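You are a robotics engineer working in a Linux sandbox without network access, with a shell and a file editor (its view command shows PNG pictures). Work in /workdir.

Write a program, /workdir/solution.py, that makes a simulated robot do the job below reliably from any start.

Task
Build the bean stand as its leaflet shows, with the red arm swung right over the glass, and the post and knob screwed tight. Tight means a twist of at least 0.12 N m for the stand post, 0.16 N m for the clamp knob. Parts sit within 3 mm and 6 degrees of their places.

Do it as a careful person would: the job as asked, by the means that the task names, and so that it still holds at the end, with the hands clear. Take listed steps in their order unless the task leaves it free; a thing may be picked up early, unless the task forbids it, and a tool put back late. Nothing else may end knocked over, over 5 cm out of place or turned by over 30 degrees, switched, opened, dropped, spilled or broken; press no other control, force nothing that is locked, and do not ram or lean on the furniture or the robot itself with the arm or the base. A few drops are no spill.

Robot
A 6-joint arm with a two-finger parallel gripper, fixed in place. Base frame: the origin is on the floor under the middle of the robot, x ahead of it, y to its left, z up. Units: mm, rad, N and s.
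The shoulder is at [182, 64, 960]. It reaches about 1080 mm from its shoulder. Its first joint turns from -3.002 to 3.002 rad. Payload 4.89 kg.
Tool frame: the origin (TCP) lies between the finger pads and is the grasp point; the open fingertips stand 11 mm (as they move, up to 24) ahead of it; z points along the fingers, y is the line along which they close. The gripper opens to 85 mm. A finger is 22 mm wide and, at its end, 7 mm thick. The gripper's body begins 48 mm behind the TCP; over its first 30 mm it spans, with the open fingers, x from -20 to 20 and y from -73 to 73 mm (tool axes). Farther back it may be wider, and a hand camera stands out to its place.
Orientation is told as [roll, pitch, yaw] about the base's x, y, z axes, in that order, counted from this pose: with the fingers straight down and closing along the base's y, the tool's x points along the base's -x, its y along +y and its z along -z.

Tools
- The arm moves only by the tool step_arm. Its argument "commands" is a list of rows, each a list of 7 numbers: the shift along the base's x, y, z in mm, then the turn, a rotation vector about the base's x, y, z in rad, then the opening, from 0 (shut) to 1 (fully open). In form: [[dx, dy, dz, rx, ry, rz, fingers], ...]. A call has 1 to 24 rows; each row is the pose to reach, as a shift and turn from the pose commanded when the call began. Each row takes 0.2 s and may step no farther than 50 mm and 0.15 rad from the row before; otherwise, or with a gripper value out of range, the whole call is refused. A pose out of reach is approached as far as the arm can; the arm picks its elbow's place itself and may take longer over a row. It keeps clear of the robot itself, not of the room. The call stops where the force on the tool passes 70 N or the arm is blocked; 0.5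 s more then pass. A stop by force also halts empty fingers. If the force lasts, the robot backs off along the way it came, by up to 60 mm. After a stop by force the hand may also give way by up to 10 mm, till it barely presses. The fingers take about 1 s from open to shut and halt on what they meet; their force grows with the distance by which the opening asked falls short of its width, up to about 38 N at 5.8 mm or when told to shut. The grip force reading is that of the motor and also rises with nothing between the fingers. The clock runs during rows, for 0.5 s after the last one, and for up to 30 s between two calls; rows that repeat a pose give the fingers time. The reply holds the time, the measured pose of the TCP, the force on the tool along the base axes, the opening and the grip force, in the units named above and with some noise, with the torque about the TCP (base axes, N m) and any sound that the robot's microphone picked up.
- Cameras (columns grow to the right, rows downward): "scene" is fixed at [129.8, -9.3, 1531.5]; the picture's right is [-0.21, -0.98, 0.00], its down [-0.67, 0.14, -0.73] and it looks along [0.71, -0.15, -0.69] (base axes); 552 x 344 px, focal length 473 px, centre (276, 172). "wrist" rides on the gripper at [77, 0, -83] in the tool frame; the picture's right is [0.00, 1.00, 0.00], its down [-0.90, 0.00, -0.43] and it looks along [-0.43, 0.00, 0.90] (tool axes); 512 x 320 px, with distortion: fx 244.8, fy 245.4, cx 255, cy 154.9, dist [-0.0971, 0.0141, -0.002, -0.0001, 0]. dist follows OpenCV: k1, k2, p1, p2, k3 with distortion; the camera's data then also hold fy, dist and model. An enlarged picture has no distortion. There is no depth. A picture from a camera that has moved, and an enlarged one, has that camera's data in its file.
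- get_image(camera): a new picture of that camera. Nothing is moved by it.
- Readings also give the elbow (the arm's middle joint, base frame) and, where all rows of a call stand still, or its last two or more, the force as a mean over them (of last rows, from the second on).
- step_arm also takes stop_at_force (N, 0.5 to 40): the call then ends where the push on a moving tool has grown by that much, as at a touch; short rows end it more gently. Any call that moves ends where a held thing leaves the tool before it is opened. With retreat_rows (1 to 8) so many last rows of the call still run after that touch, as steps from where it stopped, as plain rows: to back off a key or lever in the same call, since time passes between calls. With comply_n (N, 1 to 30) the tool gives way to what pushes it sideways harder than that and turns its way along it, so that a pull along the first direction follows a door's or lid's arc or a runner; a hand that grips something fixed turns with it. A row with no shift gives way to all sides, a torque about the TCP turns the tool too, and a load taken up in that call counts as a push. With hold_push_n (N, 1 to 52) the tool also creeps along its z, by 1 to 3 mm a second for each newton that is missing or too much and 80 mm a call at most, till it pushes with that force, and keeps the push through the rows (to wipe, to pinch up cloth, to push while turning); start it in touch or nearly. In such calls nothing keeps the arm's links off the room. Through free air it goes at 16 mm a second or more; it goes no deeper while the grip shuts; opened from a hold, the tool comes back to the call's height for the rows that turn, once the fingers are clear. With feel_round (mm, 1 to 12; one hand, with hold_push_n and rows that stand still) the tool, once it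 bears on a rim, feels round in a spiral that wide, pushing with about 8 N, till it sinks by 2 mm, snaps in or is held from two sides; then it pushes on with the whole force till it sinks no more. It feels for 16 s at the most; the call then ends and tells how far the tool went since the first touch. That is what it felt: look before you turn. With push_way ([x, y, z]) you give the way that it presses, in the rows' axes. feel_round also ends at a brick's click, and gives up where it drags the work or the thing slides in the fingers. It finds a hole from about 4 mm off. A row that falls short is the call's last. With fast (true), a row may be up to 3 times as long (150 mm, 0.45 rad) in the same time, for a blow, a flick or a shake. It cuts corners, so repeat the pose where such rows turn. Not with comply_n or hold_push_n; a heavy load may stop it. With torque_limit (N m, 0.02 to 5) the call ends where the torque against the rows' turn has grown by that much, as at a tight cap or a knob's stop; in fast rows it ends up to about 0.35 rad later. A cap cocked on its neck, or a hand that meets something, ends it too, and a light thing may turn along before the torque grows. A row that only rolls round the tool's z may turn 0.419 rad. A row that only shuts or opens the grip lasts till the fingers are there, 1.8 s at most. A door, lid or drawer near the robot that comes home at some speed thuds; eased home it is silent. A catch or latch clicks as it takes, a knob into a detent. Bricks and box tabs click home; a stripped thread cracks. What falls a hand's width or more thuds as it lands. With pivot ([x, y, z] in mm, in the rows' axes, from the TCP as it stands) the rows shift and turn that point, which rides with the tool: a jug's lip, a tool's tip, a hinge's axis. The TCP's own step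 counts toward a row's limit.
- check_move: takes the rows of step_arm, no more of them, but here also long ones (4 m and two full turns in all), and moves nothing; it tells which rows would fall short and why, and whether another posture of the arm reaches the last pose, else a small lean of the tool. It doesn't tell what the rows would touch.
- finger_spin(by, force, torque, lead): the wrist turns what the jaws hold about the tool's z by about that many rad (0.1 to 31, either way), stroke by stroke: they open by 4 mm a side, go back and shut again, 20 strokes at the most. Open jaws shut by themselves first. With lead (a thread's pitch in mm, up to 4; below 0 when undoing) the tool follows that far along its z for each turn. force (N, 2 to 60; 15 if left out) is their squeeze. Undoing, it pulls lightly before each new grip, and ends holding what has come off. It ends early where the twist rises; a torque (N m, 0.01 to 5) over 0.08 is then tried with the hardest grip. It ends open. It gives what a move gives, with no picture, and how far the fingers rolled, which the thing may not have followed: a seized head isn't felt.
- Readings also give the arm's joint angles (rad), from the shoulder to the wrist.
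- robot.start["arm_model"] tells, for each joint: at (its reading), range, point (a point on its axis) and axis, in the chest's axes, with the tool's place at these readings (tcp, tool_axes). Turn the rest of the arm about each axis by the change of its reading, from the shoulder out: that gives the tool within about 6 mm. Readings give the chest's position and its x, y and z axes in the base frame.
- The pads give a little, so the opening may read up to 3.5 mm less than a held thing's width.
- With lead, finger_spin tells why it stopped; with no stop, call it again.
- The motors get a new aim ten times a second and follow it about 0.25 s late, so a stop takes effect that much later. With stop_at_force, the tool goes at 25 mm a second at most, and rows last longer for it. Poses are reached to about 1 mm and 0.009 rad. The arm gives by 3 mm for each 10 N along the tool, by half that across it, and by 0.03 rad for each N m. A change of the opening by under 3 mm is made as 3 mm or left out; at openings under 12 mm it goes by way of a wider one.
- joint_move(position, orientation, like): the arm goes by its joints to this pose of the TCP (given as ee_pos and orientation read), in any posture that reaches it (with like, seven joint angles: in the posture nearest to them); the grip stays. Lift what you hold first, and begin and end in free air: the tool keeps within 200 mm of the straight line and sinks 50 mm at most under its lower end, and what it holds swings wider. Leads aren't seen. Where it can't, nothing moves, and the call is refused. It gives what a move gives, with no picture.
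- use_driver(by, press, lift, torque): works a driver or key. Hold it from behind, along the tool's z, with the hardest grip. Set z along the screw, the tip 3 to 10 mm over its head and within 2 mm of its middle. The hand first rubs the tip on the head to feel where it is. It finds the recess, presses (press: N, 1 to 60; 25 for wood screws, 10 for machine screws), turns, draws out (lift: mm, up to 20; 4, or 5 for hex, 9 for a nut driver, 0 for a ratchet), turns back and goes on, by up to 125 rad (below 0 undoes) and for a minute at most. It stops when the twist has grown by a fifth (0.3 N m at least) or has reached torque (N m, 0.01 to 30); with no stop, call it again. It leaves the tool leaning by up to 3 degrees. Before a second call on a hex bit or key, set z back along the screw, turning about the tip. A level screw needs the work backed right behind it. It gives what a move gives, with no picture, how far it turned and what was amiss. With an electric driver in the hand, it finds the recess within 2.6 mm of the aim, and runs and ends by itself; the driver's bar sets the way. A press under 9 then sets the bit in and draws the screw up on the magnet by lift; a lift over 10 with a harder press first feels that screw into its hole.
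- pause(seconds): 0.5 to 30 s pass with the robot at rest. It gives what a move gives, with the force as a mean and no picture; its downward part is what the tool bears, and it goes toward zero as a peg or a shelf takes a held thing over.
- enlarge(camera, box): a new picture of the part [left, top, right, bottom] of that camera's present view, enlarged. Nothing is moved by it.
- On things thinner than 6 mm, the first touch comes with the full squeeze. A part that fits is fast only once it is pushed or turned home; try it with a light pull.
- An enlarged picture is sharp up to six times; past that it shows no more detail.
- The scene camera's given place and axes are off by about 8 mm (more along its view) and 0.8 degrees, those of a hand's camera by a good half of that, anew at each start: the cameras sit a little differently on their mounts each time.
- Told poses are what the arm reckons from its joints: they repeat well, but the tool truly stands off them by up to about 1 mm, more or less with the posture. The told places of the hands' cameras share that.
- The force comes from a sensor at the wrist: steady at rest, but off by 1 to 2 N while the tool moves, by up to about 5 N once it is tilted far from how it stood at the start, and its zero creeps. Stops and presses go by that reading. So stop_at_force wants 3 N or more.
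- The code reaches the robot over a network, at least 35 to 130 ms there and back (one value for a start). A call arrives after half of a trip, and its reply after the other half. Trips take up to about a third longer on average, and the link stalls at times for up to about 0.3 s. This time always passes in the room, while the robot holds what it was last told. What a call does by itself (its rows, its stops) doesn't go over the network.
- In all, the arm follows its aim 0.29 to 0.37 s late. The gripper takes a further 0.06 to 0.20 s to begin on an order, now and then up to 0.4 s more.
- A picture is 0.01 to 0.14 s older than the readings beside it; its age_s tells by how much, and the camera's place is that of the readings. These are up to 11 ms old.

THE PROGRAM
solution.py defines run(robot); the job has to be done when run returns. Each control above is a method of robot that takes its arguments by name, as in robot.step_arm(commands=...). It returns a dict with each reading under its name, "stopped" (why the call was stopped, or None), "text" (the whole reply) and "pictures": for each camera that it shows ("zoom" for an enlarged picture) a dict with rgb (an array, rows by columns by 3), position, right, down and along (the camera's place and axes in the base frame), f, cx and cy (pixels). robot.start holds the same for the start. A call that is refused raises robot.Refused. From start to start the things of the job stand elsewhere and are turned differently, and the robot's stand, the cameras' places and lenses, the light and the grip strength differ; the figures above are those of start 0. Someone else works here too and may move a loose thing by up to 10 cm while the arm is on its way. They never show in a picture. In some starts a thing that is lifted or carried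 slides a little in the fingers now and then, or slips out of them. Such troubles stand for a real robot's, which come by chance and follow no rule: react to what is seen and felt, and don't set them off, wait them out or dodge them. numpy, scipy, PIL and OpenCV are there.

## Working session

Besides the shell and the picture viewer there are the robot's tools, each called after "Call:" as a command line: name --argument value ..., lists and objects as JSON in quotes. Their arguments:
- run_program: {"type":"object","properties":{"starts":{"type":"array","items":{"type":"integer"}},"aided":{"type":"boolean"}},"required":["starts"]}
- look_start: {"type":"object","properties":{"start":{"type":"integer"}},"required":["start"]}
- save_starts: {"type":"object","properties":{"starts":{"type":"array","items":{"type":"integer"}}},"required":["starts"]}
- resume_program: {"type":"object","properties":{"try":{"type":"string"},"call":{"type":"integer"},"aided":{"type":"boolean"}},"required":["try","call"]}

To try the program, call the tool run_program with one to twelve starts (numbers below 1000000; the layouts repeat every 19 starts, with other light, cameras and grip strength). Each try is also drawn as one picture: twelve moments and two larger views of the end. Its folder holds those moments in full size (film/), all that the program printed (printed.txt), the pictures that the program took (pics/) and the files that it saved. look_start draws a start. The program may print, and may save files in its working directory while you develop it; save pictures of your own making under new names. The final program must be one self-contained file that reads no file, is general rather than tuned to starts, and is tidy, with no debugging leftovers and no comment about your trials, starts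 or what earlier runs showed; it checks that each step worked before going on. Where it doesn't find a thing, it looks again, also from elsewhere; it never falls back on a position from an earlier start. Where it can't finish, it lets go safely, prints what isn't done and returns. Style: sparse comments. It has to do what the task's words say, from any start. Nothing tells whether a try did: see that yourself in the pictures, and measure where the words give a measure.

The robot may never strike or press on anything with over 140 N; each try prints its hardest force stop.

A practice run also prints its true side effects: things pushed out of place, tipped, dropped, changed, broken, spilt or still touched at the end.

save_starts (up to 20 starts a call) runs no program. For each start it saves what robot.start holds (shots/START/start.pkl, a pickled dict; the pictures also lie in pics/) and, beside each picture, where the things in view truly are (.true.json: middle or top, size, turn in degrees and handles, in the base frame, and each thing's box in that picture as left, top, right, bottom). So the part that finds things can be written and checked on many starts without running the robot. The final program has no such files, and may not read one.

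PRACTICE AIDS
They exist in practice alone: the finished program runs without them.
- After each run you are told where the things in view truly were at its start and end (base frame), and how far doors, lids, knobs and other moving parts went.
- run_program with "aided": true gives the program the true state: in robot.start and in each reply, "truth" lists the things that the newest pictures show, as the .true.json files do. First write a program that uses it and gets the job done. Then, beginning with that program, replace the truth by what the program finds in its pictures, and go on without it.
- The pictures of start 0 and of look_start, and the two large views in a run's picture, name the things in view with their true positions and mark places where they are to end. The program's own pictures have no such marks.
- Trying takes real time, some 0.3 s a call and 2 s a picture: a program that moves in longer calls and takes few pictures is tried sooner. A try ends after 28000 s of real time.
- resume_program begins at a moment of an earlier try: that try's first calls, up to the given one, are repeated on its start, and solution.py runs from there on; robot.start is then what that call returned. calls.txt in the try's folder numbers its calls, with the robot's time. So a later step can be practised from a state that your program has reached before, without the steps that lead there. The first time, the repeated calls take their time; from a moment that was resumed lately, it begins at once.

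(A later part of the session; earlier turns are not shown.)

```bash
cd /workdir; cat dev/p1_head.py dev/p2_shapes.py; cat dev/debug.py dev/main.py dev/drop_main.py dev/sum.sh
```

```text
"""Builds the bean stand: cradle, glass, post, sleeve, arm, knob, hopper, rod and cover."""
from contextlib import suppress
from copy import copy
from dataclasses import dataclass, field
from functools import partial
from itertools import product

import cv2
import numpy as np
from scipy import ndimage
from scipy.spatial import ConvexHull, Delaunay, cKDTree
from scipy.spatial.transform import Rotation

UP = np.array([0.0, 0.0, 1.0])
FINGERS_DOWN = np.diag([-1.0, 1.0, -1.0])
FULL_OPENING = 85.0

# The wrist camera on its mount: place, and the picture's right, down and along, in tool axes.
LENS_AT = np.array([77.0, 0.0, -84.0])
LENS_AXES = np.array([[0.0, 1.0, 0.0], [-0.9028, 0.0, -0.43], [-0.43, 0.0, 0.9028]])


class Trouble(Exception):
    """A step did not work out."""


class NoWay(Trouble):
    """A part is out of reach, or hemmed in."""


class Dropped(Trouble):
    """The held part has left the fingers."""


def spin(rotvec):
    return Rotation.from_rotvec(rotvec).as_matrix()


def unit(v):
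    return v / np.maximum(np.linalg.norm(v, axis=-1, keepdims=True), 1e-9)


def heading(angle):
    return np.array([np.cos(angle), np.sin(angle), 0.0])


def wrap(angle):
    return (angle + np.pi) % (2 * np.pi) - np.pi


def apart(a, b):
    """Horizontal distance."""
    return np.linalg.norm(np.asarray(a)[..., :2] - np.asarray(b)[..., :2], axis=-1)


def combinations(*ticks):
    return np.stack(np.meshgrid(*ticks, indexing="ij"), -1).reshape(-1, len(ticks)).astype(float)


def circle(radius, height=0.0, count=24):
    angle = (np.arange(count) + 0.5) * 2 * np.pi / count
    return np.stack([radius * np.cos(angle), radius * np.sin(angle), np.full(count, height)], -1)


@dataclass
class Frame:
    """A place and three axes (columns)."""
    at: np.ndarray
    axes: np.ndarray = field(default_factory=lambda: np.eye(3))

    def outer(self, points):
        return np.asarray(points) @ self.axes.T + self.at

    def inner(self, points):
        return (np.asarray(points) - self.at) @ self.axes

    def __matmul__(self, other):
        return Frame(self.outer(other.at), self.axes @ other.axes)

    def inverse(self):
        return Frame(-self.at @ self.axes, self.axes.T)

    @property
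    def yaw(self):
        return np.arctan2(self.axes[1, 0], self.axes[0, 0])


def upright(at, yaw=0.0):
    return Frame(np.array(at, float), spin(UP * yaw))


def leaning(frame):
    return np.arccos(np.clip(frame.axes[2, 2], -1, 1))


def stands(frame):
    return leaning(frame) < 0.2


def tool_frame(pose):
    """A pose is x, y, z, yaw and the tilt about the line along which the fingers close."""
    return Frame(np.array(pose[:3], float), spin(UP * pose[3]) @ spin([0, pose[4], 0]) @ FINGERS_DOWN)


def tip_reach(opening):
    """How far the fingertips stand ahead of the TCP."""
    return np.sqrt(57.0 ** 2 - (opening / 2 - 5.5) ** 2) - 32.4


# ---------------------------------------------------------------- shapes of the parts

class Turned:
    """A round body: its (radius, height) section, the corners that show as circles, and rolled rims."""

    GRAIN = 4.0

    def __init__(self, section, circles, x=0.0, skip=None, beads=()):
        self.section, self.circles, self.skip, self.beads = np.array(section, float), circles, skip, beads
        self.centre = np.array([x, 0.0, 0.0])
        self.radius, self.height = self.section.max(0)
        size = np.ceil(self.section.max(0) * self.GRAIN).astype(int) + 4
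        solid = np.zeros(size[::-1], np.uint8)
        cv2.fillPoly(solid, [np.round(self.section * self.GRAIN).astype(np.int32)], 1)
        self.solid = cv2.erode(solid, np.ones((3, 3), np.uint8)).astype(bool)

    def holds(self, points):
        row = np.round(points[..., 2] * self.GRAIN).astype(int)
        col = np.round(apart(points, self.centre) * self.GRAIN).astype(int)
        rows, cols = self.solid.shape
        return self.solid[np.clip(row, 0, rows - 1), np.minimum(col, cols - 1)] & (row > 0)

    def edges(self, eye):
        """Points and tangents of the circles and of the outline seen from the eye."""
        points, tangents = [], []
        for radius, height in self.circles:
            ring = circle(radius, height, int(24 + 2.4 * radius))
            if self.skip:
                ring = ring[~self.skip(ring)]
            points.append(ring + self.centre)
            tangents.append(unit(np.cross(UP, ring)))
        view = eye - self.centre
        for radius, height, thickness in self.beads:
            ring = circle(radius, height, int(24 + 2.4 * radius))
            along = unit(np.cross(UP, ring))
            for side in (-0.5, 0.5):
                points.append(ring + self.centre + side * thickness * unit(np.cross(along, view - ring)))
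                tangents.append(along)
        for (r0, h0), (r1, h1) in zip(self.section[:-1], self.section[1:]):
            if h1 - h0 < 5 or r0 == 0:
                continue
            cosine = (r0 + (r1 - r0) / (h1 - h0) * (view[2] - h0)) / max(np.hypot(*view[:2]), 1e-6)
            if abs(cosine) > 0.8:
                continue
            for side in (-1, 1):
                out = heading(np.arctan2(view[1], view[0]) + side * np.arccos(cosine))
                foot, top = out * r0 + UP * h0, out * r1 + UP * h1
                line = np.linspace(foot, top, int((h1 - h0) / 2.5) + 3)[1:-1]
                points.append(line + self.centre)
                tangents.append(np.tile(unit(top - foot), (len(line), 1)))
        return np.vstack(points), np.vstack(tangents)

    def falls(self):
        """The frames in which the body can lie on a level top, other than upright."""
        rows, columns = np.nonzero(self.solid)
        centre = np.array([0, np.average(rows, weights=columns) / self.GRAIN])
        hull = ConvexHull(np.vstack([self.section, self.section * [-1, 1]]))
        frames = []
        for (out, up, offset), (a, b) in zip(hull.equations, hull.points[hull.simplices]):
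            lean = np.arctan2(abs(out), -up)
            side = np.linalg.norm(b - a)
            if out > -1e-6 and lean > 0.5 and side > 13 and -5 < (centre - a) @ (b - a) / side < side + 5:
                frames.append(Frame(np.array([-centre[1] * np.sin(lean), 0, -offset]), spin([0, lean, 0])))
        return frames

    def skin(self):
        """Points all over the surface."""
        sides = zip(self.section, np.roll(self.section, -1, axis=0))
        steps = [step for a, b in sides if a[0] + b[0] > 0
                 for step in np.linspace(a, b, int(np.linalg.norm(b - a) / 2.5) + 1, endpoint=False)]
        return np.vstack([circle(r, h, int(2 + 2.6 * r)) for r, h in steps]) + self.centre


class Slab:
    """A box that lies on z = 0, with the edges of its top that are of use."""

    def __init__(self, x0, x1, half_width, height, ends):
        self.low, self.high = np.array([x0, -half_width, 0.0]), np.array([x1, half_width, height])
        self.height = height
        corners = np.array([[x0, -half_width, height], [x1, -half_width, height],
                            [x1, half_width, height], [x0, half_width, height]], float)
        sides = [(corners[i], corners[(i + 1) % 4]) for i in range(0, 4, 1 if ends else 2)]
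        lines = [np.linspace(a, b, 20)[2:-2] for a, b in sides]
        self.points = np.vstack(lines)
        self.tangents = np.vstack([np.tile(unit(line[-1] - line[0]), (len(line), 1)) for line in lines])

    def holds(self, points):
        return np.all((points > self.low + 0.3) & (points < self.high - 0.3), axis=-1)

    def edges(self, eye):
        return self.points, self.tangents

    def skin(self):
        x, y = (np.linspace(self.low[i], self.high[i], int((self.high[i] - self.low[i]) / 2.5) + 2) for i in (0, 1))
        return combinations(x, y, [0, self.height])


class Shape:
    """sunk: how much of its foot may be hidden in the rack."""

    def __init__(self, paint, *bodies, clear=False, sunk=0.0):
        self.paint, self.bodies, self.clear, self.sunk = paint, bodies, clear, sunk
        self.round = len(bodies) == 1
        self.height = max(body.height for body in bodies)
        self.skin = np.vstack([body.skin() for body in bodies])
        self.spots = self.skin[np.linspace(0, len(self.skin) - 1, 150).astype(int)]
        self.middle = (self.skin.min(0) + self.skin.max(0)) / 2
        self.length = np.ptp(self.skin, axis=0).max()
        self.falls = bodies[0].falls() if self.round else []

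    def hides(self, points, eye):
        steps = np.concatenate([np.arange(0.7, 8, 0.7), np.arange(8, 110, 2.0)])
        rays = points[:, None] + unit(eye - points)[:, None] * steps[:, None]
        return np.any([body.holds(rays).any(1) for body in self.bodies], axis=0)

    def edges(self, eye):
        points, tangents = (np.vstack(x) for x in zip(*(body.edges(eye) for body in self.bodies)))
        seen = np.ones(len(points), bool) if self.clear else ~self.hides(points, eye)
        return points[seen], tangents[seen]


SPAN = 100.0  # from the post's axis to the glass's
PLATE_TOP = 14.0
SHAPES = {
    "base": Shape(
        "slate",
        Turned([(29.9, 0), (33.3, 0), (33.3, 18.7), (31, 18.7), (29.9, 17.6)], [(33.3, 18.7), (29.9, 17.6)], x=SPAN),
        Turned([(0, 13), (3.9, 13), (3.9, 22.1), (3, 23.2), (0, 23.2)], [(3, 23.2), (3.9, 22.1)]),
        Slab(-40, 150, 50, PLATE_TOP, ends=True)),
    "cradle": Shape(
        "blue",
        Turned([(0, 0), (28.9, 0), (28.9, 24), (26.3, 24), (25.55, 23.3), (25.55, 3), (0, 3)],
               [(28.9, 24), (25.55, 23.3), (28.8, 0.6)])),
    "glass": Shape(
        "pale",
        Turned([(0, 0), (23.5, 0), (27.6, 63.5), (29, 65), (28.2, 66), (0, 66)], [(26.8, 63.8), (23.35, 0)],
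               beads=[(28.15, 65.05, 1.9)]),
        clear=True),
    "post": Shape(
        "steel",
        Turned([(0, 0), (9.95, 0), (9.95, 70.8), (6, 70.8), (6, 119.8), (3.9, 121), (3.9, 131), (3, 132.2), (0, 132.2)],
               [(9.95, 0), (9.95, 11.1), (9.95, 12.25), (9.95, 70.6), (6, 119.8), (3, 132.2)]),
        sunk=32),
    "sleeve": Shape(
        "black",
        Turned([(6.45, 0), (10.9, 0), (10.9, 30), (7.3, 30), (6.45, 29.2)], [(10.9, 30), (6.45, 29.2), (10.9, 0.4)])),
    "arm": Shape(
        "red",
        Turned([(6.4, 0), (12.95, 0), (12.95, 22), (6.4, 22)], [(12.95, 22), (6.4, 22)]),
        Turned([(13.1, 0), (18.95, 0), (18.95, 14), (14.1, 14), (13.1, 13)], [(18.95, 14), (13.1, 13)],
               x=SPAN, skip=lambda p: (p[:, 0] < -15) & (np.abs(p[:, 1]) < 8)),
        Slab(11, 82, 7, 14, ends=False)),
    "knob": Shape(
        "black",
        Turned([(0, 0), (8, 0), (8, 4.3), (17.7, 4.3), (17.7, 19.4), (15.7, 21.3), (0, 21.3)],
               [(15.7, 21.3), (17.6, 19.4), (17.7, 4.3), (8, 0)])),
    "hopper": Shape(
        "white",
        Turned([(8, 0), (12.5, 0), (12.5, 30), (17, 30), (17, 34), (28, 50.4), (28, 85), (24.6, 85), (24.6, 51),
                (13, 34), (8, 34)], [(27.95, 85), (24.6, 84.8), (28, 50.4), (17, 30), (12.5, 0)])),
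    "rod": Shape(
        "yellow",
        Turned([(0, 0), (7.7, 0), (7.7, 11.8), (11.5, 11.8), (11.5, 15.8), (6, 15.8), (6, 103.3), (4.3, 105), (0, 105)],
               [(11.5, 15.8), (11.4, 11.8), (6, 103.3), (4.3, 105)])),
    "cover": Shape(
        "red",
        Turned([(6.85, 0), (23.5, 0), (23.5, 6.2), (28.45, 6.2), (28.45, 10.1), (11.8, 10.1), (11.8, 24), (6.85, 24)],
               [(28.45, 10.1), (28.4, 6.2), (11.8, 24), (6.85, 24), (23.5, 0), (6.85, 0)])),
}

import pickle, time, traceback
np.set_printoptions(precision=2, suppress=True, linewidth=200)
_N = [0]
def log(*a):
    with open('log.txt', 'a') as f:
        print(*[round(float(x), 2) if isinstance(x, (float, np.floating)) else x for x in a], file=f)
def note(kind, name, pic, shape, frame, share, others, *more):
    _N[0] += 1
    log(f"  [{_N[0]}]", kind, name, frame.at, share, *more)
    im = cv2.resize((255 * (pic.rgb / 255) ** 0.8).astype('u1'), None, fx=1.5, fy=1.5, interpolation=cv2.INTER_CUBIC)
    for u in outline(pic, shape, frame, others)[1]:
        cv2.circle(im, tuple(np.round(((u + .5) * 1.5 - .5) * 16).astype(int)), 16, (0, 255, 0), -1, cv2.LINE_AA, 4)
    cv2.putText(im, f"{_N[0]} {kind} {name} {share:.2f}", (5, 25), 0, 0.9, (255, 0, 255), 2)
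    cv2.imwrite(f"n{_N[0]:03d}_{kind}_{name}.jpg", im[..., ::-1])
NAMES={'stand base':'base','glass cradle':'cradle','measuring glass':'glass','spacer sleeve':'sleeve','swing arm':'arm','bean hopper':'hopper','stopper rod':'rod','hopper cover':'cover','stand post':'post','clamp knob':'knob'}
def true_frames(T):
    out={}
    for t in T:
        k=NAMES.get(t['name'])
        if not k: continue
        yaw=np.radians(t['yaw']); p=np.array([*t['centre'][:2],t['foot_top_z'][0]])
        if k=='base': p=p-55*heading(yaw)
        if k=='arm': p=p-53*heading(yaw)
        out[k]=upright(p,yaw)
    return out
def true_yaws(robot):
    if not _TRUTH: return ''
    d = {NAMES.get(t['name']): t for t in robot.get_image(camera='wrist').get('truth', [])}
    return {n: d[n]['yaw'] for n in ('base', 'post', 'arm', 'knob') if n in d}
def true_middle(name):
    return [(t['centre'], t.get('size'), t['foot_top_z']) for t in _TRUTH.values() if NAMES.get(t['name']) == name]
def keep_close(job, name, frames, pictures):
    pickle.dump(dict(name=name, frames=[(f.at, f.axes) for f in frames], pictures=[(p.data, p.blocks) for p in pictures], error=job.mount.error, white=job.white, bench=job.bench,
                     known={n: (f.at, f.axes) for n, f in job.frames.items()}, truth=true_middle(name)), open(f'close{_N[0]:03d}.pkl', 'wb'))
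_fix = Scene.note_fixtures
_S = [0]
def _kept(job, rows):
    _fix(job, rows); _S[0] += 1
    pickle.dump(dict(rows=[[p.data for p in r] for r in rows], T=list(_TRUTH.values()), pivot=job.linkage.pivot, error=job.mount.error, bench=job.bench, white=job.white, done=job.done,
                     frames={n: (f.at, f.axes) for n, f in job.frames.items()}, fixtures=job.fixtures), open('survey2.pkl' if _S[0] < 3 else f'again{_S[0]}.pkl', 'wb'))
Scene.note_fixtures = _kept
_TRUTH = {}
def off_truth(name, frame):
    T = true_frames(_TRUTH.values())
    if name not in T: return frame.at
    return np.r_[frame.at - T[name].at, np.degrees(wrap(frame.yaw - T[name].yaw)) * (name in ('base', 'arm'))]
_init = Picture.__init__
def _keep(self, data, *a):
    _init(self, data, *a); self.data = data
Picture.__init__ = _keep
STD = 't,ee_pos,orientation,contact_force,moment,grip_width,gripper_force,joint angles,elbow,chest position,chest axes,mean force'.split(',')
class Spy:
    def __init__(self, robot): self.r = robot; self.n = 0
    def __getattr__(self, k):
        v = getattr(self.r, k)
        if k in ('start', 'Refused'): return v
        def call(**kw):
            out = v(**kw); self.n += 1
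            for t in out.get('truth') or []:
                old = _TRUTH.get(t['name'])
                if old and np.linalg.norm(np.subtract(old['centre'], t['centre'])) > 20 and k == 'get_image': log("TRUTH MOVED", t['name'], old['centre'], t['centre'], self.n)
                _TRUTH[t['name']] = t
            if out.get('stopped') and 'as much as was asked' not in out['stopped'] and 'it sank' not in out['stopped']:
                log("STOP", self.n, k, out.get('t'), out.get('ee_pos'), out['stopped'][:170])
            with open('texts.txt', 'a') as f:
                print(self.n, k, out.get('t'), out.get('ee_pos'), out.get('contact_force'), out.get('grip_width'), {a: b for a, b in kw.items() if a != 'commands'}, [l for l in out['text'].splitlines() if l.split(':')[0] not in STD and not l.startswith(('joints allow', 'stops so')) and k not in ('enlarge', 'get_image')], file=f)
            snd = [l for l in out['text'].splitlines() if 'sound' in l or 'heard' in l]
            if snd: log("SOUND", self.n, k, out.get('t'), snd)
            return out
        return call
_run = run
def run(robot):
    try:
        _run(Spy(robot))
    except Exception as e:
        log(traceback.format_exc()); print('FAILED', repr(e))
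DROPS = ["cradle", "glass", "post", "post", "sleeve", "arm", "knob", "hopper", "hopper", "rod", "cover"]
_travel = Scene.travel
_left = []
_rng = [None]
def _dropping(job, goal):
    if job.held in _left:
        name = job.held; _left.remove(name)
        poses = job.route(job.hand.pose, goal, 32.0)
        k = max(2, int(len(poses) * _rng[0].uniform(0.25, 0.9)))
        job.hand.follow(poses[:k])
        job.hand.grip(job.hand.opening + 25)
        job.hand.grip(0)
        job.robot.get_image(camera='scene')
        log("DROPPED", name, 'from', (job.hand.measured @ job.hold).at, true_middle(name))
        raise Dropped("the part slipped out of the fingers")
    return _travel(job, goal)
Scene.travel = _dropping
_run = run
def run(robot):
    _rng[0] = np.random.default_rng(int(robot.start["pictures"]["wrist"]["rgb"].sum()) + SEED)
    _left[:] = dict.fromkeys(n for n in DROPS if _rng[0].random() < SHARE)
    log("will drop", _left)
    try:
        _run(Spy(robot))
    except Exception as e:
        log(traceback.format_exc()); print('FAILED', repr(e))
SEED, SHARE = 3, 0.45
for d in /workdir/runs/$1*; do echo "== $d"; grep -E "${2:-inserted [a-z]* [123]|STOP|SOUND|MOVED|DROPPED|RETRY|Trouble|Error}" $d/log.txt | cut -c1-${3:-260}; done; date
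```

```bash
cd /workdir; for d in runs/039* runs/040* runs/041*; do echo "== $d"; grep -E "^(placed (arm|knob|hopper|rod|cover)|inspected|arm off by|inserted (hopper|rod|cover))" $d/log.txt | cut -c1-170; done
```

```text
== runs/039_start60
== runs/040_start61
placed arm [ 0.31 -0.35 -0.9 ] [1.06 1.27] -0.13 [  1.3    0.34 116.17] 
placed knob [-0.23 -0.02 -0.3 ] [0. 0.] 0.0 [  0.57   0.32 138.53] 
arm off by 3.22 
arm off by 0.46 
placed knob [-0.4   0.13  0.95]
arm off by 8.84 
arm off by -0.0 
placed knob [-0.5   0.22  0.66]
arm off by 0.53 
inserted hopper 0 [ 0.28 -0.92 -1.08] [1.8, -0.2, 7.1]
placed hopper [-1.18  0.26 -0.4 ] [ 1.61 -1.33] 0.01 [98.25 -0.38 96.75] 
inserted rod 0 [-0.3   0.18  0.11] [-0.3, 0.5, 3.1]
placed rod [-1.12  0.27  0.67] [ 1.56 -1.25] 0.0 [ 98.22  -0.93 118.6 ] 
inserted cover 0 [ 0.77  1.09 -0.48] [0.0, 1.2, 5.9]
placed cover [-0.69  0.47  0.36] [ 1.39 -1.4 ] 0.0 [100.19  -0.42 175.13] 
inspected 0.96 [100.45  -0.84 175.11] 
== runs/040_start62
placed arm [-0.67  0.34  0.23] [ 2.96 -1.57] 0.46 [ -0.93  -1.03 115.83] 
placed knob [ 0.21  0.15 -0.4 ] [0. 0.] 0.0 [ -0.35  -0.86 137.34] 
arm off by 3.41 
arm off by 0.45 
placed knob [ 1.4   1.26 -0.31]
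arm off by 1.21 
arm off by -0.2 
placed knob [ 1.14  0.99 -0.02]
arm off by 0.26 
inserted hopper 0 [ 0.27  0.41 -0.45] [1.3, -0.2, 5.7]
placed hopper [-0.41  0.67 -0.6 ] [ 1.39 -1.39] 0.01 [99.46 -0.3  96.24] 
inserted rod 0 [-0.02 -0.33 -0.4 ] [0.1, -0.5, 5.8]
placed rod [-0.31 -0.53  1.21] [ 1.34 -1.38] 0.01 [100.16  -1.08 118.35] 
inserted cover 0 [ 0.18  1.05 -0.55] [0.3, 0.9, 4.8]
placed cover [ 0.41  0.8  -0.11] [ 1.18 -1.18] -0.0 [102.21   0.25 174.41] 
inspected 1.43 [101.32   0.55 174.54] 
== runs/040_start63
placed arm [ 0.04  0.44 -0.32] [0.72 0.6 ] 0.06 [  1.11  -0.33 116.07] 
placed knob [-0.32 -0.31  0.68] [0. 0.] 0.0 [  0.96   0.58 139.64] 
arm off by 1.13 
arm off by -0.3 
placed knob [ 0.53  0.05 -0.89]
arm off by -0.46 
inserted hopper 0 [-0.41  0.15 -0.83] [-0.7, 0.3, 4.7]
placed hopper [ 0.32 -0.83 -1.04] [-1.01  1.42] 0.02 [99.66  1.99 95.92] 
inserted rod 0 [ 0.1  -0.2   0.05] [-0.7, 0.7, 6.5]
placed rod [ 0.21 -0.98  0.9 ] [-1.45  1.64] -0.01 [ 99.24   2.58 118.35] 
inserted cover 0 [ 0.15 -0.96  0.33] [-0.5, -0.4, 7.0]
placed cover [ 0.05 -0.76  0.58] [-1.53  1.71] -0.01 [101.16   2.96 175.34] 
inspected 1.55 [100.05   1.55 175.01] 
== runs/040_start64
placed arm [ 0.12 -0.8   0.02] [0.89 1.12] 0.53 [  1.43  -0.5  116.28] 
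placed knob [ 0.08 -0.36  0.69] [0. 0.] 0.0 [  0.94  -0.51 139.34] 
arm off by 2.74 
arm off by 0.25 
placed knob [ 0.13  0.72 -0.7 ]
arm off by 2.21 
arm off by 0.28 
placed knob [ 0.2   0.5  -0.15]
arm off by 1.04 
arm off by 0.04 
placed knob [ 0.28  0.64 -0.56]
arm off by 0.44 
inserted hopper 0 [-0.08  0.22 -0.86] [0.1, -0.6, 4.9]
placed hopper [-0.78  1.54 -1.11] [ 1.54 -1.71] 0.02 [98.84 -0.46 95.81] 
inserted rod 0 [ 0.4  -0.16 -0.1 ] [0.5, -0.4, 6.0]
placed rod [-0.13  0.57  1.14] [ 1.33 -1.6 ] 0.01 [ 99.32  -0.3  118.82] 
inserted cover 0 [-0.53  0.32  0.14] [0.3, 0.7, 4.2]
placed cover [ 0.08 -0.31  0.31] [ 1.19 -1.78] 0.01 [100.92  -1.28 174.72] 
inspected 1.33 [101.26  -0.42 175.02] 
== runs/041_start65
placed arm [ 0.37 -0.72 -0.59] [0.11 0.37] 0.03 [  1.16   0.03 115.92] 
placed knob [-0.11 -0.08 -0.06] [0. 0.] 0.0 [  0.3   -0.31 138.17] 
arm off by 5.19 
arm off by 0.39 
placed knob [ 0.7   0.26 -0.46]
arm off by 7.36 
arm off by -0.11 
placed knob [ 0.17  0.62 -0.57]
arm off by 0.39 
inserted hopper 0 [ 1.18 -0.1  -1.16] [-0.9, -0.2, 4.3]
placed hopper [ 0.45  1.06 -0.41] [ 1.42 -1.64] -0.0 [99.25  0.02 96.35] 
inserted rod 0 [ 0.15 -0.56 -0.56] [-0.3, -0.3, 4.7]
placed rod [-0.36 -0.77  0.93] [ 1.26 -1.57] 0.01 [100.42  -0.55 118.42] 
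inserted cover 0 [-0.12  0.14 -0.63] [-0.5, -0.3, 4.9]
placed cover [-0.22  0.67  0.11] [ 1.15 -1.42] 0.02 [101.79   0.26 174.62] 
inspected 1.95 [101.75   0.88 174.64] 
== runs/041_start66
placed arm [-0.67  0.1  -0.67] [0.24 0.46] 0.3 [  1.06   0.46 115.96] 
placed knob [ 0.26  0.15 -0.07] [0. 0.] 0.0 [  0.45   0.5  137.96] 
arm off by 5.49 
arm off by -0.41 
placed knob [1.06 1.2  0.03]
arm off by 0.34 
inserted hopper 0 [-0.27  0.32 -0.93] [-2.6, 0.9, 5.9]
placed hopper [ 0.81 -0.19 -0.35] [-1.49  1.12] 0.0 [98.56  0.25 96.7 ] 
inserted rod 0 [-0.74  0.39 -0.03] [-1.1, -0.2, 6.0]
placed rod [ 0.38 -0.62  0.69] [-1.86  1.35] -0.0 [ 98.19   0.83 119.25] 
inserted cover 0 [ 0.2  -0.43  0.95] [0.0, 1.5, 3.3]
placed cover [ 0.48 -0.9   0.75] [-1.86  1.71] 0.0 [ 99.67   0.91 175.66] 
inspected 0.24 [ 99.77   0.07 175.52] 
== runs/041_start67
placed arm [-0.1  -0.69 -0.19] [1.23 1.08] 1.04 [  1.16   0.3  115.67] 
placed knob [-0.26  0.52  0.97] [0. 0.] 0.0 [  0.37   1.35 138.09] 
arm off by 3.05 
arm off by 0.45 
placed knob [-1.41  0.73  0.06]
arm off by 0.49 
inserted hopper 0 [0.47 0.66 0.07] [-0.7, -0.3, 4.6]
placed hopper [-1.47  0.71 -0.46] [ 1.56 -1.33] 0.01 [99.12 -1.16 95.93] 
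inserted rod 0 [ 1.23 -0.77 -0.13] [-0.5, 0.0, 5.0]
placed rod [-1.05 -0.69  0.82] [ 1.61 -1.24] 0.0 [ 98.71  -3.16 118.4 ] 
inserted cover 0 [0.46 0.92 1.82] [-0.4, -0.5, 1.1]
placed cover [-0.61  0.06  0.22] [ 1.28 -1.52] 0.01 [101.23  -3.67 174.45] 
inspected 2.97 [100.26  -2.96 174.08] 
== runs/041_start68
placed arm [-0.31 -0.48 -0.16] [ 0.43 -0.19] 0.42 [  1.48  -0.28 116.89] 
placed knob [-0.11 -0.2  -0.55] [0. 0.] 0.0 [  1.13  -0.39 139.15] 
arm off by 7.21 
arm off by 0.24 
placed knob [-0.48  0.38 -0.51]
arm off by 0.96 
arm off by 0.07 
placed knob [-0.6   0.47 -1.06]
arm off by 0.48 
inserted hopper 0 [ 0.65  0.04 -0.95] [0.4, -0.9, 4.8]
placed hopper [-0.21  1.42 -0.94] [ 1.04 -2.01] 0.02 [99.61 -0.3  96.28] 
inserted rod 0 [ 0.95 -0.3  -0.97] [1.3, -2.2, 5.5]
placed rod [-0.32  0.35  0.72] [ 0.81 -1.98] 0.0 [ 99.63   0.03 118.67] 
inserted cover 0 [ 0.14  1.5  -0.18] [-0.5, 0.4, 7.2]
placed cover [-0.15  0.68 -0.19] [ 0.54 -2.07] 0.04 [102.12   0.22 174.67] 
inspected 1.16 [100.96   0.65 174.72] grep: runs/039_start60/log.txt: No such file or directory
```

```bash
cd /workdir; cat dev/p3_vision.py; grep -h "arm off by" runs/0[23]*/log.txt | grep "{" | tail -20
```

```text
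# ---------------------------------------------------------------- pictures

EDGE_NOISE = 0.5


class Mount:
    """Where the wrist camera truly sits, against its told place: a shift and a turn in its own axes."""

    def __init__(self):
        self.error = np.zeros(6)

    def true(self, told):
        return told @ Frame(self.error[:3], spin(self.error[3:]))


class Picture:
    def __init__(self, data, mount, blocks):
        """blocks: boxes in tool axes that hide what lies behind them."""
        self.mount, self.blocks = mount, blocks
        self.rgb = np.asarray(data["rgb"], np.uint8)
        self.size = np.array(self.rgb.shape[1::-1])
        self.focal = np.array([data["f"], data.get("fy", data["f"])], float)
        self.centre = np.array([data["cx"], data["cy"]], float)
        self.dist = data.get("dist")
        axes = np.array([data["right"], data["down"], data["along"]], float).T
        self.told = Frame(np.array(data["position"], float), Rotation.from_matrix(axes).as_matrix())
        self.tool = self.told @ Frame(LENS_AT, Rotation.from_matrix(LENS_AXES.T).as_matrix()).inverse()
        self.smooth = cv2.GaussianBlur(np.float32(self.rgb), (0, 0), 0.6 if self.dist is not None else 1.0)
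        self.fields = {}
        self.heed = None

    @property
    def lens(self):
        return self.mount.true(self.told)

    def pixels(self, points, lens=None):
        q = (lens or self.lens).inner(points)
        xy = np.clip(q[..., :2] / np.maximum(q[..., 2:], 1.0), -1.7, 1.7)
        if self.dist is not None:
            k1, k2, p1, p2, k3 = self.dist
            x, y = xy[..., 0], xy[..., 1]
            r2 = x * x + y * y
            radial = 1 + r2 * (k1 + r2 * (k2 + r2 * k3))
            xy = np.stack([x * radial + 2 * p1 * x * y + p2 * (r2 + 2 * x * x),
                           y * radial + p1 * (r2 + 2 * y * y) + 2 * p2 * x * y], -1)
        return xy * self.focal + self.centre

    def scale(self, point):
        """Pixels to a millimetre at that point."""
        return self.focal[0] / max(self.lens.inner(point)[2], 1.0)

    def shows(self, points, margin=3):
        """Which points lie in the picture and are not hidden by the fingers."""
        uv = self.pixels(points)
        inside = np.all((uv > margin) & (uv < self.size - 1 - margin), axis=-1)
        eye = self.tool.inner(self.lens.at)
        ray = self.tool.inner(points) - eye
        inside &= self.lens.inner(points)[..., 2] > 20
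        for low, high in self.blocks:
            with np.errstate(divide="ignore", invalid="ignore"):
                a, b = (low - eye) / ray, (high - eye) / ray
            inside &= np.minimum(a, b).max(-1) > np.minimum(np.maximum(a, b).min(-1), 1.0)
        return inside

    def edge_field(self, blur):
        """The colour gradient's outer product, levelled so that faint and strong edges count much alike."""
        blur = max(round(blur * 4) / 4, 0.5)
        if blur not in self.fields:
            light = cv2.blur(self.smooth.mean(2), (9, 9))[..., None] + 60
            dx, dy = (cv2.Sobel(self.smooth, -1, *way, scale=0.125) / light for way in ((1, 0), (0, 1)))
            product = np.stack([(dx * dx).sum(2), (dx * dy).sum(2), (dy * dy).sum(2)], -1)
            product /= (product[..., 0] + product[..., 2])[..., None] + 0.035 ** 2
            self.fields[blur] = cv2.GaussianBlur(product, (0, 0), blur)
        return self.fields[blur]

    def changed_since(self, earlier):
        """The same picture, but heeded only where it differs from an earlier one of the same view."""
        ahead = self.lens.outer(combinations([-250, 0, 250], [-150, 0, 150], 450))
        warp = cv2.estimateAffine2D(earlier.pixels(ahead), self.pixels(ahead))[0]
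        then = cv2.warpAffine(earlier.smooth, warp, self.smooth.shape[1::-1], borderMode=cv2.BORDER_REPLICATE)
        now, then = np.log(self.smooth + 30), np.log(then + 30)
        now -= np.median(now - then, axis=(0, 1))
        near = np.ones((5, 5))
        beyond = np.maximum(now - cv2.dilate(then, near), cv2.erode(then, near) - now).max(2)
        picture = copy(self)
        picture.heed = cv2.blur(cv2.dilate(np.float32(cv2.blur(beyond, (3, 3)) > 0.02), near), (5, 5))
        return picture

    def colours(self, uv, image=None):
        flat = uv.reshape(-1, uv.shape[-2], 2).astype(np.float32)
        image = self.smooth if image is None else image
        found = cv2.remap(image, flat, None, cv2.INTER_LINEAR, borderMode=cv2.BORDER_REPLICATE)
        return found.reshape(uv.shape[:-1] + image.shape[2:])


def hand_blocks(opening):
    """Boxes in tool axes that enclose the fingers, their links and the palm."""
    half, tip = opening / 2, tip_reach(opening)
    blocks = [([-21, -45, -110], [21, 45, -46])]
    for x, y0, y1, z0, z1 in [(12, half - 0.5, half + 16, tip - 40, tip + 1.5),
                              (21, half / 2 - 3, half + 34, -100, tip - 45),
                              (17, half - 6, half + 30, tip - 50, tip - 33)]:
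        blocks += [([-x, y0, z0], [x, y1, z1]), ([-x, -y1, z0], [x, -y0, z1])]
    return [(np.array(low, float), np.array(high, float)) for low, high in blocks]


@dataclass
class Match:
    """Points of a part's edges, and where a picture shows them."""
    picture: Picture
    points: np.ndarray
    found: np.ndarray
    normals: np.ndarray
    weights: np.ndarray

    def misses(self, frame, lens=None):
        """How far, in mm, the edges of a part at that frame lie from those seen."""
        off = self.picture.pixels(frame.outer(self.points), lens) - self.found
        return (off * self.normals).sum(1) / self.picture.scale(frame.at)

    def borne_out(self, frame):
        """How well, from 0 to 1, each point of a part at that frame lies on an edge seen."""
        return self.weights * (np.abs(self.misses(frame)) < max(0.3, 0.7 / self.picture.scale(frame.at)))

    def stretches_seen(self, frame):
        """The same for stretches of the picture, so that edges that fall on one another count once."""
        cells = np.round(self.picture.pixels(frame.outer(self.points)) / (3 * self.picture.scale(frame.at)))
        index = np.unique(cells, axis=0, return_inverse=True)[1].ravel()
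        return np.bincount(index, self.borne_out(frame)) / np.bincount(index)


def outline(picture, shape, frame, others=()):
    """The edges of a part that the picture can show: points in the part, pixels and their normals."""
    eye = picture.lens.at
    points, tangents = shape.edges(frame.inner(eye))
    world = frame.outer(points)
    keep = picture.shows(world)
    for other, where in others:
        keep &= ~other.hides(where.inner(world), where.inner(eye))
    points, tangents = points[keep], tangents[keep]
    uv = picture.pixels(frame.outer(points))
    along = unit(picture.pixels(frame.outer(points + 0.2 * tangents)) - uv)
    return points, uv, along[:, ::-1] * [1, -1]


def edge_profiles(picture, uv, normals, reach):
    """The contrast across each edge point, at half-pixel steps to either side."""
    steps = np.arange(-np.ceil(reach) - 0.5, np.ceil(reach) + 0.6, 0.5)
    across = uv[:, None] + normals[:, None] * steps[:, None]
    side = normals[:, None, ::-1] * [1, -1]
    values = sum(picture.colours(across + side * k) for k in (-1.5, 0.0, 1.5)) / 3
    slope = np.linalg.norm(values[:, 2:] - values[:, :-2], axis=-1)
    return steps[1:-1], slope / (values.mean((1, 2))[:, None] + 60)


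def match_edges(picture, shape, frame, reach_mm, others=()):
    points, uv, normals = outline(picture, shape, frame, others)
    if len(points) < 12:
        raise Trouble("the part is out of view")
    reach = max(reach_mm * picture.scale(frame.at), 1.5)
    steps, contrast = edge_profiles(picture, uv, normals, reach)
    before, here, after = contrast[:, :-2], contrast[:, 1:-1], contrast[:, 2:]
    merit = np.where((here >= before) & (here > after), np.minimum(here, 0.15), 0)
    merit = merit * np.exp(-1.5 * (steps[1:-1] / reach) ** 2)
    best = (np.arange(len(points)), merit.argmax(1))
    bend = np.minimum(before[best] - 2 * here[best] + after[best], -1e-9)
    offset = steps[1:-1][best[1]] + np.clip(0.25 * (before[best] - after[best]) / bend, -0.5, 0.5)
    weights = np.clip((here[best] - 0.012) / 0.035, 0, 1) * (merit[best] > 0)
    return Match(picture, points, uv + normals * offset[:, None], normals, weights)


def moved(frame, change, axes=np.eye(3)):
    """The frame shifted and turned about its own origin, both given in those axes."""
    return Frame(frame.at + axes @ change[:3], spin(axes @ change[3:]) @ frame.axes)


def edge_support(picture, uv, normals, blur):
    """How strongly, from 0 to 1, the picture shows an edge at those pixels and across those normals."""
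    xx, xy, yy = np.moveaxis(picture.colours(uv, picture.edge_field(blur)), -1, 0)
    nx, ny = normals[..., 0], normals[..., 1]
    return np.maximum((xx - yy) * (nx * nx - ny * ny) + 4 * xy * nx * ny, 0)


def search(picture, shape, frame, changes, step, others=(), pivot=None, costs=0.0):
    """The frame, after that one of the changes (shift and turn, in the pivot's axes) that suits the picture best."""
    points, _, normals = outline(picture, shape, frame, others)
    if len(points) < 12:
        raise Trouble("the part is out of view")
    pivot = pivot or Frame(frame.at)
    points = pivot.inner(frame.outer(points))
    support = []
    for batch in np.array_split(changes, len(changes) // 200 + 1):
        uv = picture.pixels(pivot.outer(points @ spin(batch[:, 3:]).transpose(0, 2, 1) + batch[:, None, :3]))
        support.extend(edge_support(picture, uv, normals, 0.6 * step * picture.scale(frame.at)).mean(1))
    best = changes[np.argmax(np.array(support) - costs)]
    return pivot @ Frame(best[:3], spin(best[3:])) @ pivot.inverse() @ frame


def slide_onto(picture, shape, frame, reach_mm, others=(), lifts=0):
    """The level shift within reach, after one of the lifts, that lays the part's edges best on the picture's."""
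    coarse = max(reach_mm / 12, 0.7)
    for reach, step, ups in ((reach_mm, coarse, lifts), (1.07 * coarse, coarse / 2.8, 0)):
        ticks = np.arange(-reach, reach + 0.01, step)
        frame = search(picture, shape, frame, combinations(ticks, ticks, ups, 0, 0, 0), step, others)
    return frame


def robust_solve(misses, x, weights, softness, rounds):
    """Gauss-Newton that discounts misses beyond the softness; x is in units of its own doubt."""
    for _ in range(rounds):
        miss = misses(x)
        slopes = np.array([misses(x + d) - miss for d in 0.01 * np.eye(len(x))]).T / 0.01
        w = weights / (1 + (miss / softness) ** 2) ** 2 / EDGE_NOISE ** 2
        x = x - np.linalg.solve(slopes.T @ (slopes * w[:, None]) + np.eye(len(x)), slopes.T @ (w * miss) + x)
    return x


def fit_part(pictures, shape, frame, doubt, reaches=(1.5, 0.8, 0.5), axes=np.eye(3), others=()):
    """Fits a part's frame to pictures. doubt: how far it may be off in each of its six ways.

    Returns the frame, the share of its edges that the pictures bear out, and the matches.
    """
    doubt = np.array(doubt, float)
    free = np.flatnonzero(doubt)

    def at(x):
        change = np.zeros(6)
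        change[free] = x * doubt[free]
        return moved(frame, change, axes)

    x = np.zeros(len(free))
    for reach in reaches:
        matches = [match_edges(p, shape, at(x), reach, others) for p in pictures]
        weights = np.concatenate([m.weights for m in matches])
        x = robust_solve(lambda y: np.concatenate([m.misses(at(y)) for m in matches]), x, weights, 0.6 * reach, 3)
    return at(x), float(np.concatenate([m.borne_out(at(x)) for m in matches]).mean()), matches


def calibrate(mount, sightings, bench):
    """Finds the camera's mounting error and the bench's height from round parts seen from many poses.

    sightings: for each part, its shape, rough frame and pictures. Returns the height and the scatter.
    """
    places = [frame.at[:2].copy() for _, frame, _ in sightings]
    for slide, reaches in ((36.0, (2.5, 1.5, 0.8)), (12.0, (1.5, 0.8)), (2.0, (0.8, 0.5))):
        found = []
        for index, (shape, _, pictures) in enumerate(sightings):
            for picture in pictures:
                with suppress(Trouble):
                    frame = slide_onto(picture, shape, upright([*places[index], bench]), slide)
                    _, share, (match,) = fit_part([picture], shape, frame, [2, 2, min(slide, 9), 0, 0, 0], reaches)
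                    if share > 0.45:
                        found.append((index, match))
        if len(found) < 6:
            raise Trouble("too few sightings to calibrate the camera")

        doubt = np.array([5.0] * 3 + [0.01] * 3 + [10.0] * (1 + 2 * len(places)))
        start = np.concatenate([np.zeros(6), [bench], *places])

        def misses(x):
            values = start + x * doubt
            mount.error = values[:6]
            frames = [upright([*xy, values[6]]) for xy in values[7:].reshape(-1, 2)]
            return np.concatenate([match.misses(frames[index]) for index, match in found])

        x = np.concatenate([mount.error, np.zeros(len(doubt) - 6)]) / doubt
        weights = np.concatenate([match.weights for _, match in found])
        for softness in (slide * 2, slide / 2, 1.0, 0.6):
            x = robust_solve(misses, x, weights, softness, 2)
        scatter = float(np.median(np.abs(misses(x))[weights > 0.5]))
        values = start + x * doubt
        bench, places = values[6], list(values[7:].reshape(-1, 2))
    return bench, scatter

arm off by -0.95 {'base': -57.0, 'post': -6.0, 'arm': -56.0, 'knob': -90.0}
arm off by 0.63 {'base': -57.0, 'post': -6.0, 'arm': -57.0, 'knob': -90.0}
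arm off by 1.14 {'base': -57.0, 'post': -6.0, 'arm': -58.0, 'knob': -106.0}
arm off by 0.33 {'base': -57.0, 'post': -6.0, 'arm': -57.0, 'knob': -106.0}
arm off by 1.1 {'base': -57.0, 'post': -6.0, 'arm': -58.0, 'knob': -111.0}
arm off by 0.12 {'base': -57.0, 'post': -6.0, 'arm': -57.0, 'knob': -111.0}
arm off by 0.41 {'base': -57.0, 'post': -6.0, 'arm': -58.0, 'knob': -111.0}
arm off by 6.36 {'base': 130.0, 'post': -54.0, 'arm': 123.0, 'knob': 23.0}
arm off by 0.93 {'base': 130.0, 'post': -54.0, 'arm': 129.0, 'knob': 23.0}
arm off by -0.34 {'base': 130.0, 'post': -54.0, 'arm': 131.0, 'knob': 23.0}
arm off by 0.58 {'base': 130.0, 'post': -54.0, 'arm': 129.0, 'knob': 12.0}
arm off by 6.66 {'base': -53.0, 'post': -59.0, 'arm': -59.0, 'knob': -140.0}
arm off by -0.01 {'base': -53.0, 'post': -59.0, 'arm': -53.0, 'knob': -140.0}
arm off by 0.64 {'base': -53.0, 'post': -59.0, 'arm': -54.0, 'knob': -149.0}
arm off by 0.02 {'base': -53.0, 'post': -59.0, 'arm': -53.0, 'knob': -149.0}
arm off by 0.28 {'base': -53.0, 'post': -59.0, 'arm': -53.0, 'knob': -152.0}
arm off by 8.91 {'base': -68.0, 'post': -167.0, 'arm': -75.0, 'knob': 165.0}
arm off by -1.37 {'base': -68.0, 'post': -167.0, 'arm': -66.0, 'knob': 165.0}
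arm off by 0.18 {'base': -68.0, 'post': -167.0, 'arm': -67.0, 'knob': 165.0}
arm off by 0.14 {'base': -68.0, 'post': -167.0, 'arm': -68.0, 'knob': 161.0}
```

```bash
cd /workdir; sed -n '/arm off by 0.49/,$p' runs/041_start67/log.txt | cut -c1-220; tail -5 runs/041_start67/calls.txt; ls runs/041_start67 | head -20; grep -n "" runs/041_start67/texts.txt | tail -62 | cut -c1-200
```

```text
arm off by 0.49 
  [51] measure hopper [609.69 -61.01 730.13] 0.66 [0. 0.] [ 2.89  1.79 -0.23]
  neighbour hopper 0.73
  neighbour rod 0.5
  [52] measure hopper [610.16 -60.75 730.25] 0.57 [0. 0.] [0.46 0.26 0.12]
gripped hopper [-0.02  0.07  0.01] 55.7 35.0 [-0.75 -0.15]
  [53] measure arm [871.39 -21.85 844.35] 0.96 [ 1.14 -0.07] [-0.08 -0.24  0.36]
  [54] hold hopper [ 984.01 -104.    870.78] 0.59 [-0.6  -0.17 -1.21] [ 0.35  0.09 -0.05]
  [55] hold hopper [940.78 -93.16 859.73] 0.65 [ 0.12 -0.22 -0.02] [ 0.2   0.09 -0.03]
over seat hopper [-0.01 -0.01  3.87] [-0.26 -0.15]
inserted hopper 0 [0.47 0.66 0.07] [-0.7, -0.3, 4.6]
  [56] measure hopper [939.54 -92.58 826.41] 0.69 [ 1.56 -1.33] [-1.47  0.71 -0.46]
placed hopper [-1.47  0.71 -0.46] [ 1.56 -1.33] 0.01 [99.12 -1.16 95.93] 
  [57] measure rod [683.9   32.66 754.41] 0.49 [0. 0.] [4.7  1.86 0.04]
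  neighbour cover 0.64
  neighbour rod 0.53
  [58] measure rod [684.25  33.13 754.52] 0.47 [0. 0.] [0.35 0.47 0.11]
gripped rod [-0.36  0.59 -0.38] 11.6 37.5 [-0.17 -0.15]
  [59] measure hopper [938.23 -92.56 826.08] 0.7 [ 1.72 -1.21] [-1.31  0.02 -0.34]
  [60] hold rod [ 902.53 -140.13  922.37] 0.81 [-1.25 -0.03  0.09] [ 0.06  0.26 -0.01]
  [61] hold rod [937.51 -92.93 922.77] 0.85 [ 0.23 -0.06 -0.46] [ 0.09  0.12 -0.01]
over seat rod [-0.56  0.6  63.55] [-0.26 -0.15]
inserted rod 0 [ 1.23 -0.77 -0.13] [-0.5, 0.0, 5.0]
  [62] measure rod [937.84 -93.71 848.89] 0.76 [ 1.61 -1.24] [-1.05 -0.69  0.82]
placed rod [-1.05 -0.69  0.82] [ 1.61 -1.24] 0.0 [ 98.71  -3.16 118.4 ] 
  [63] measure cover [ 785.11 -289.92  730.26] 0.89 [0. 0.] [-0.09  2.08 -0.1 ]
  neighbour cover 0.66
  [64] measure cover [ 785.57 -289.75  730.31] 0.86 [0. 0.] [0.46 0.17 0.05]
gripped cover [-0.43  0.48  0.17] 23.9 37.2 [-1.08 -0.15]
  [65] measure hopper [937.46 -93.91 825.97] 0.82 [ 1.76 -1.45] [-0.77 -1.35 -0.11]
  [66] measure rod [937.77 -93.91 848.78] 0.81 [ 1.44 -1.27] [-0.08 -0.2  -0.11]
  [67] hold cover [ 960.75 -135.65  969.35] 0.93 [-0.91  0.2  -0.9 ] [ 0.06  0.65 -0.01]
  [68] hold cover [939.32 -96.22 957.07] 0.91 [ 0.12  0.04 -0.15] [ 0.02  0.12 -0.  ]
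over seat cover [ 0.12 -0.11  4.61] [-0.26 -0.16]
inserted cover 0 [0.46 0.92 1.82] [-0.4, -0.5, 1.1]
  [69] measure cover [939.26 -95.85 904.93] 0.9 [ 1.28 -1.52] [-0.61  0.06  0.22]
placed cover [-0.61  0.06  0.22] [ 1.28 -1.52] 0.01 [101.23  -3.67 174.45] 
  [70] measure base [870.71 -22.56 730.5 ] 0.63 [0. 0.] [ 0.35 -0.95  0.02]
  [71] measure cover [939.52 -95.53 904.58] 0.81 [ 1.21 -1.48] [-0.19  1.19 -0.37]
inspected 2.97 [100.26  -2.96 174.08] 
424 914.3 s step_arm
425 914.4 s enlarge
426 914.6 s enlarge
427 916.4 s step_arm
428 918.4 s step_arm
calls.txt
film
film.png
log.txt
n001_measure_cradle.jpg
n002_measure_cradle.jpg
n003_measure_base.jpg
n004_hold_cradle.jpg
n005_hold_cradle.jpg
n006_measure_cradle.jpg
n007_measure_glass.jpg
n008_measure_glass.jpg
n009_measure_cradle.jpg
n010_hold_glass.jpg
n011_hold_glass.jpg
n012_measure_glass.jpg
n013_measure_post.jpg
n014_measure_post.jpg
n015_measure_base.jpg
n016_hold_post.jpg
367:367 step_arm 826.0 [605.8, -61.9, 881.0] [-0.7, -0.3, -0.4] 78.5 {} []
368:368 enlarge None None None None {'camera': 'wrist', 'box': [150, 69, 342, 189]} []
369:369 get_image None None None None {'camera': 'wrist'} []
370:370 step_arm 827.8 [608.5, -60.2, 845.7] [-0.6, -0.4, -0.4] 78.5 {} []
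371:371 step_arm 830.2 [609.0, -60.2, 808.9] [-0.6, -0.8, -0.1] 78.5 {'stop_at_force': 6} []
372:372 enlarge None None None None {'camera': 'wrist', 'box': [101, 101, 382, 277]} []
373:373 step_arm 832.4 [609.0, -60.2, 809.2] [-1.0, -0.7, 0.0] 55.7 {} []
374:374 step_arm 838.0 [983.8, -103.6, 949.2] [-0.5, -0.3, -0.7] 55.7 {} []
375:375 step_arm 839.2 [983.8, -103.8, 949.5] [-0.6, -0.1, -0.5] 55.7 {} []
376:376 enlarge None None None None {'camera': 'wrist', 'box': [167, 1, 348, 113]} []
377:377 enlarge None None None None {'camera': 'wrist', 'box': [89, 86, 396, 278]} []
378:378 step_arm 841.6 [940.3, -93.0, 938.4] [-0.8, 0.0, -0.8] 55.7 {} []
379:379 enlarge None None None None {'camera': 'wrist', 'box': [87, 86, 398, 280]} []
380:380 step_arm 843.0 [940.3, -92.8, 936.9] [-0.9, -0.2, -1.1] 55.7 {'stop_at_force': 6} []
381:381 step_arm 845.9 [940.0, -92.4, 904.6] [-0.7, -0.3, 4.6] 55.7 {'stop_at_force': 8, 'comply_n': 1.5} []
382:382 step_arm 848.2 [939.9, -92.4, 901.2] [-0.6, 0.0, -0.2] 70.9 {} []
383:383 step_arm 850.1 [939.1, -92.8, 958.5] [-0.4, 0.1, -1.1] 70.9 {} []
384:384 enlarge None None None None {'camera': 'wrist', 'box': [146, 80, 346, 205]} []
385:385 step_arm 852.5 [939.1, -92.8, 958.4] [-0.5, 0.2, -0.9] 33.6 {} []
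386:386 step_arm 855.6 [677.1, 30.9, 927.2] [-0.3, 0.1, -0.3] 33.6 {} []
387:387 step_arm 856.8 [678.2, 31.2, 929.6] [-0.4, -0.2, -0.1] 33.6 {} []
388:388 enlarge None None None None {'camera': 'wrist', 'box': [179, 68, 321, 157]} []
389:389 get_image None None None None {'camera': 'wrist'} []
390:390 step_arm 858.6 [682.3, 33.0, 894.4] [-0.8, -0.2, -0.8] 33.6 {} []
391:391 step_arm 861.1 [682.1, 32.9, 855.6] [-0.5, -0.1, 0.0] 33.6 {'stop_at_force': 6} []
392:392 enlarge None None None None {'camera': 'wrist', 'box': [133, 100, 359, 241]} []
393:393 step_arm 863.4 [682.0, 32.9, 855.6] [-0.5, -0.4, -0.2] 11.6 {} []
394:394 step_arm 869.0 [900.8, -139.5, 1024.8] [-1.0, -0.3, -0.8] 11.6 {} []
395:395 enlarge None None None None {'camera': 'wrist', 'box': [234, 83, 381, 175]} []
396:396 enlarge None None None None {'camera': 'wrist', 'box': [171, 86, 324, 182]} []
397:397 step_arm 871.5 [936.0, -92.1, 1024.6] [-1.2, -0.1, -0.7] 11.6 {} []
398:398 enlarge None None None None {'camera': 'wrist', 'box': [170, 88, 324, 184]} []
399:399 step_arm 875.4 [935.7, -92.3, 963.6] [-1.0, 0.0, -0.3] 11.6 {'stop_at_force': 6} []
400:400 step_arm 877.6 [936.6, -92.8, 948.9] [-0.5, 0.0, 5.0] 11.6 {'stop_at_force': 8, 'comply_n': 1.5} []
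401:401 step_arm 880.2 [936.6, -92.7, 949.4] [-0.6, 0.3, -0.1] 26.4 {} []
402:402 step_arm 882.2 [936.3, -92.5, 1004.8] [-0.8, 0.1, -0.6] 26.4 {} []
403:403 enlarge None None None None {'camera': 'wrist', 'box': [171, 78, 325, 174]} []
404:404 step_arm 884.4 [936.3, -92.5, 1004.8] [-0.7, 0.1, -0.5] 45.6 {} []
405:405 step_arm 888.6 [783.8, -289.2, 821.4] [-1.2, -0.2, -0.2] 45.6 {} []
406:406 step_arm 889.8 [783.7, -289.3, 824.6] [-0.7, -0.6, -0.2] 45.6 {} []
407:407 enlarge None None None None {'camera': 'wrist', 'box': [169, 78, 327, 177]} []
408:408 get_image None None None None {'camera': 'wrist'} []
409:409 step_arm 891.5 [783.7, -287.2, 789.1] [-0.4, -0.9, 0.0] 45.6 {} []
410:410 step_arm 893.4 [783.8, -287.2, 768.0] [-1.0, -0.5, 0.3] 45.6 {'stop_at_force': 6} []
411:411 enlarge None None None None {'camera': 'wrist', 'box': [155, 117, 334, 229]} []
412:412 step_arm 895.6 [783.8, -287.1, 768.1] [-0.6, -0.4, -0.1] 23.9 {} []
413:413 step_arm 901.1 [958.1, -134.6, 1007.0] [-1.0, -0.2, -0.3] 23.9 {} []
414:414 enlarge None None None None {'camera': 'wrist', 'box': [210, 24, 382, 132]} []
415:415 enlarge None None None None {'camera': 'wrist', 'box': [222, 40, 367, 131]} []
416:416 enlarge None None None None {'camera': 'wrist', 'box': [144, 105, 345, 231]} []
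417:417 step_arm 903.7 [936.7, -95.4, 994.8] [-1.5, -0.2, -0.4] 23.9 {} []
418:418 enlarge None None None None {'camera': 'wrist', 'box': [144, 107, 346, 233]} []
419:419 step_arm 905.1 [936.7, -95.4, 993.5] [-1.5, -0.3, -0.8] 23.9 {'stop_at_force': 6} []
420:420 step_arm 908.6 [936.4, -94.2, 943.0] [-0.4, -0.5, 1.1] 23.9 {'stop_at_force': 8, 'comply_n': 1.5} ["stopped in row 14: the force on the tool changed by as much as was asked; the commanded pose
421:421 step_arm 910.2 [936.3, -94.2, 943.0] [-1.2, 0.2, 0.0] 37.6 {} []
422:422 step_arm 912.1 [936.4, -94.3, 1009.0] [-0.8, -0.5, -0.6] 37.6 {} []
423:423 enlarge None None None None {'camera': 'wrist', 'box': [178, 77, 316, 164]} []
424:424 step_arm 914.3 [930.9, -95.2, 991.9] [-0.7, -0.7, -0.4] 37.6 {} []
425:425 enlarge None None None None {'camera': 'wrist', 'box': [150, 1, 402, 158]} []
426:426 enlarge None None None None {'camera': 'wrist', 'box': [174, 108, 322, 201]} []
427:427 step_arm 916.4 [930.9, -95.1, 991.9] [-0.2, -0.6, -0.3] 51.7 {} []
428:428 step_arm 918.4 [895.2, -90.6, 1080.3] [-0.8, -0.4, -0.4] 51.7 {} []
```

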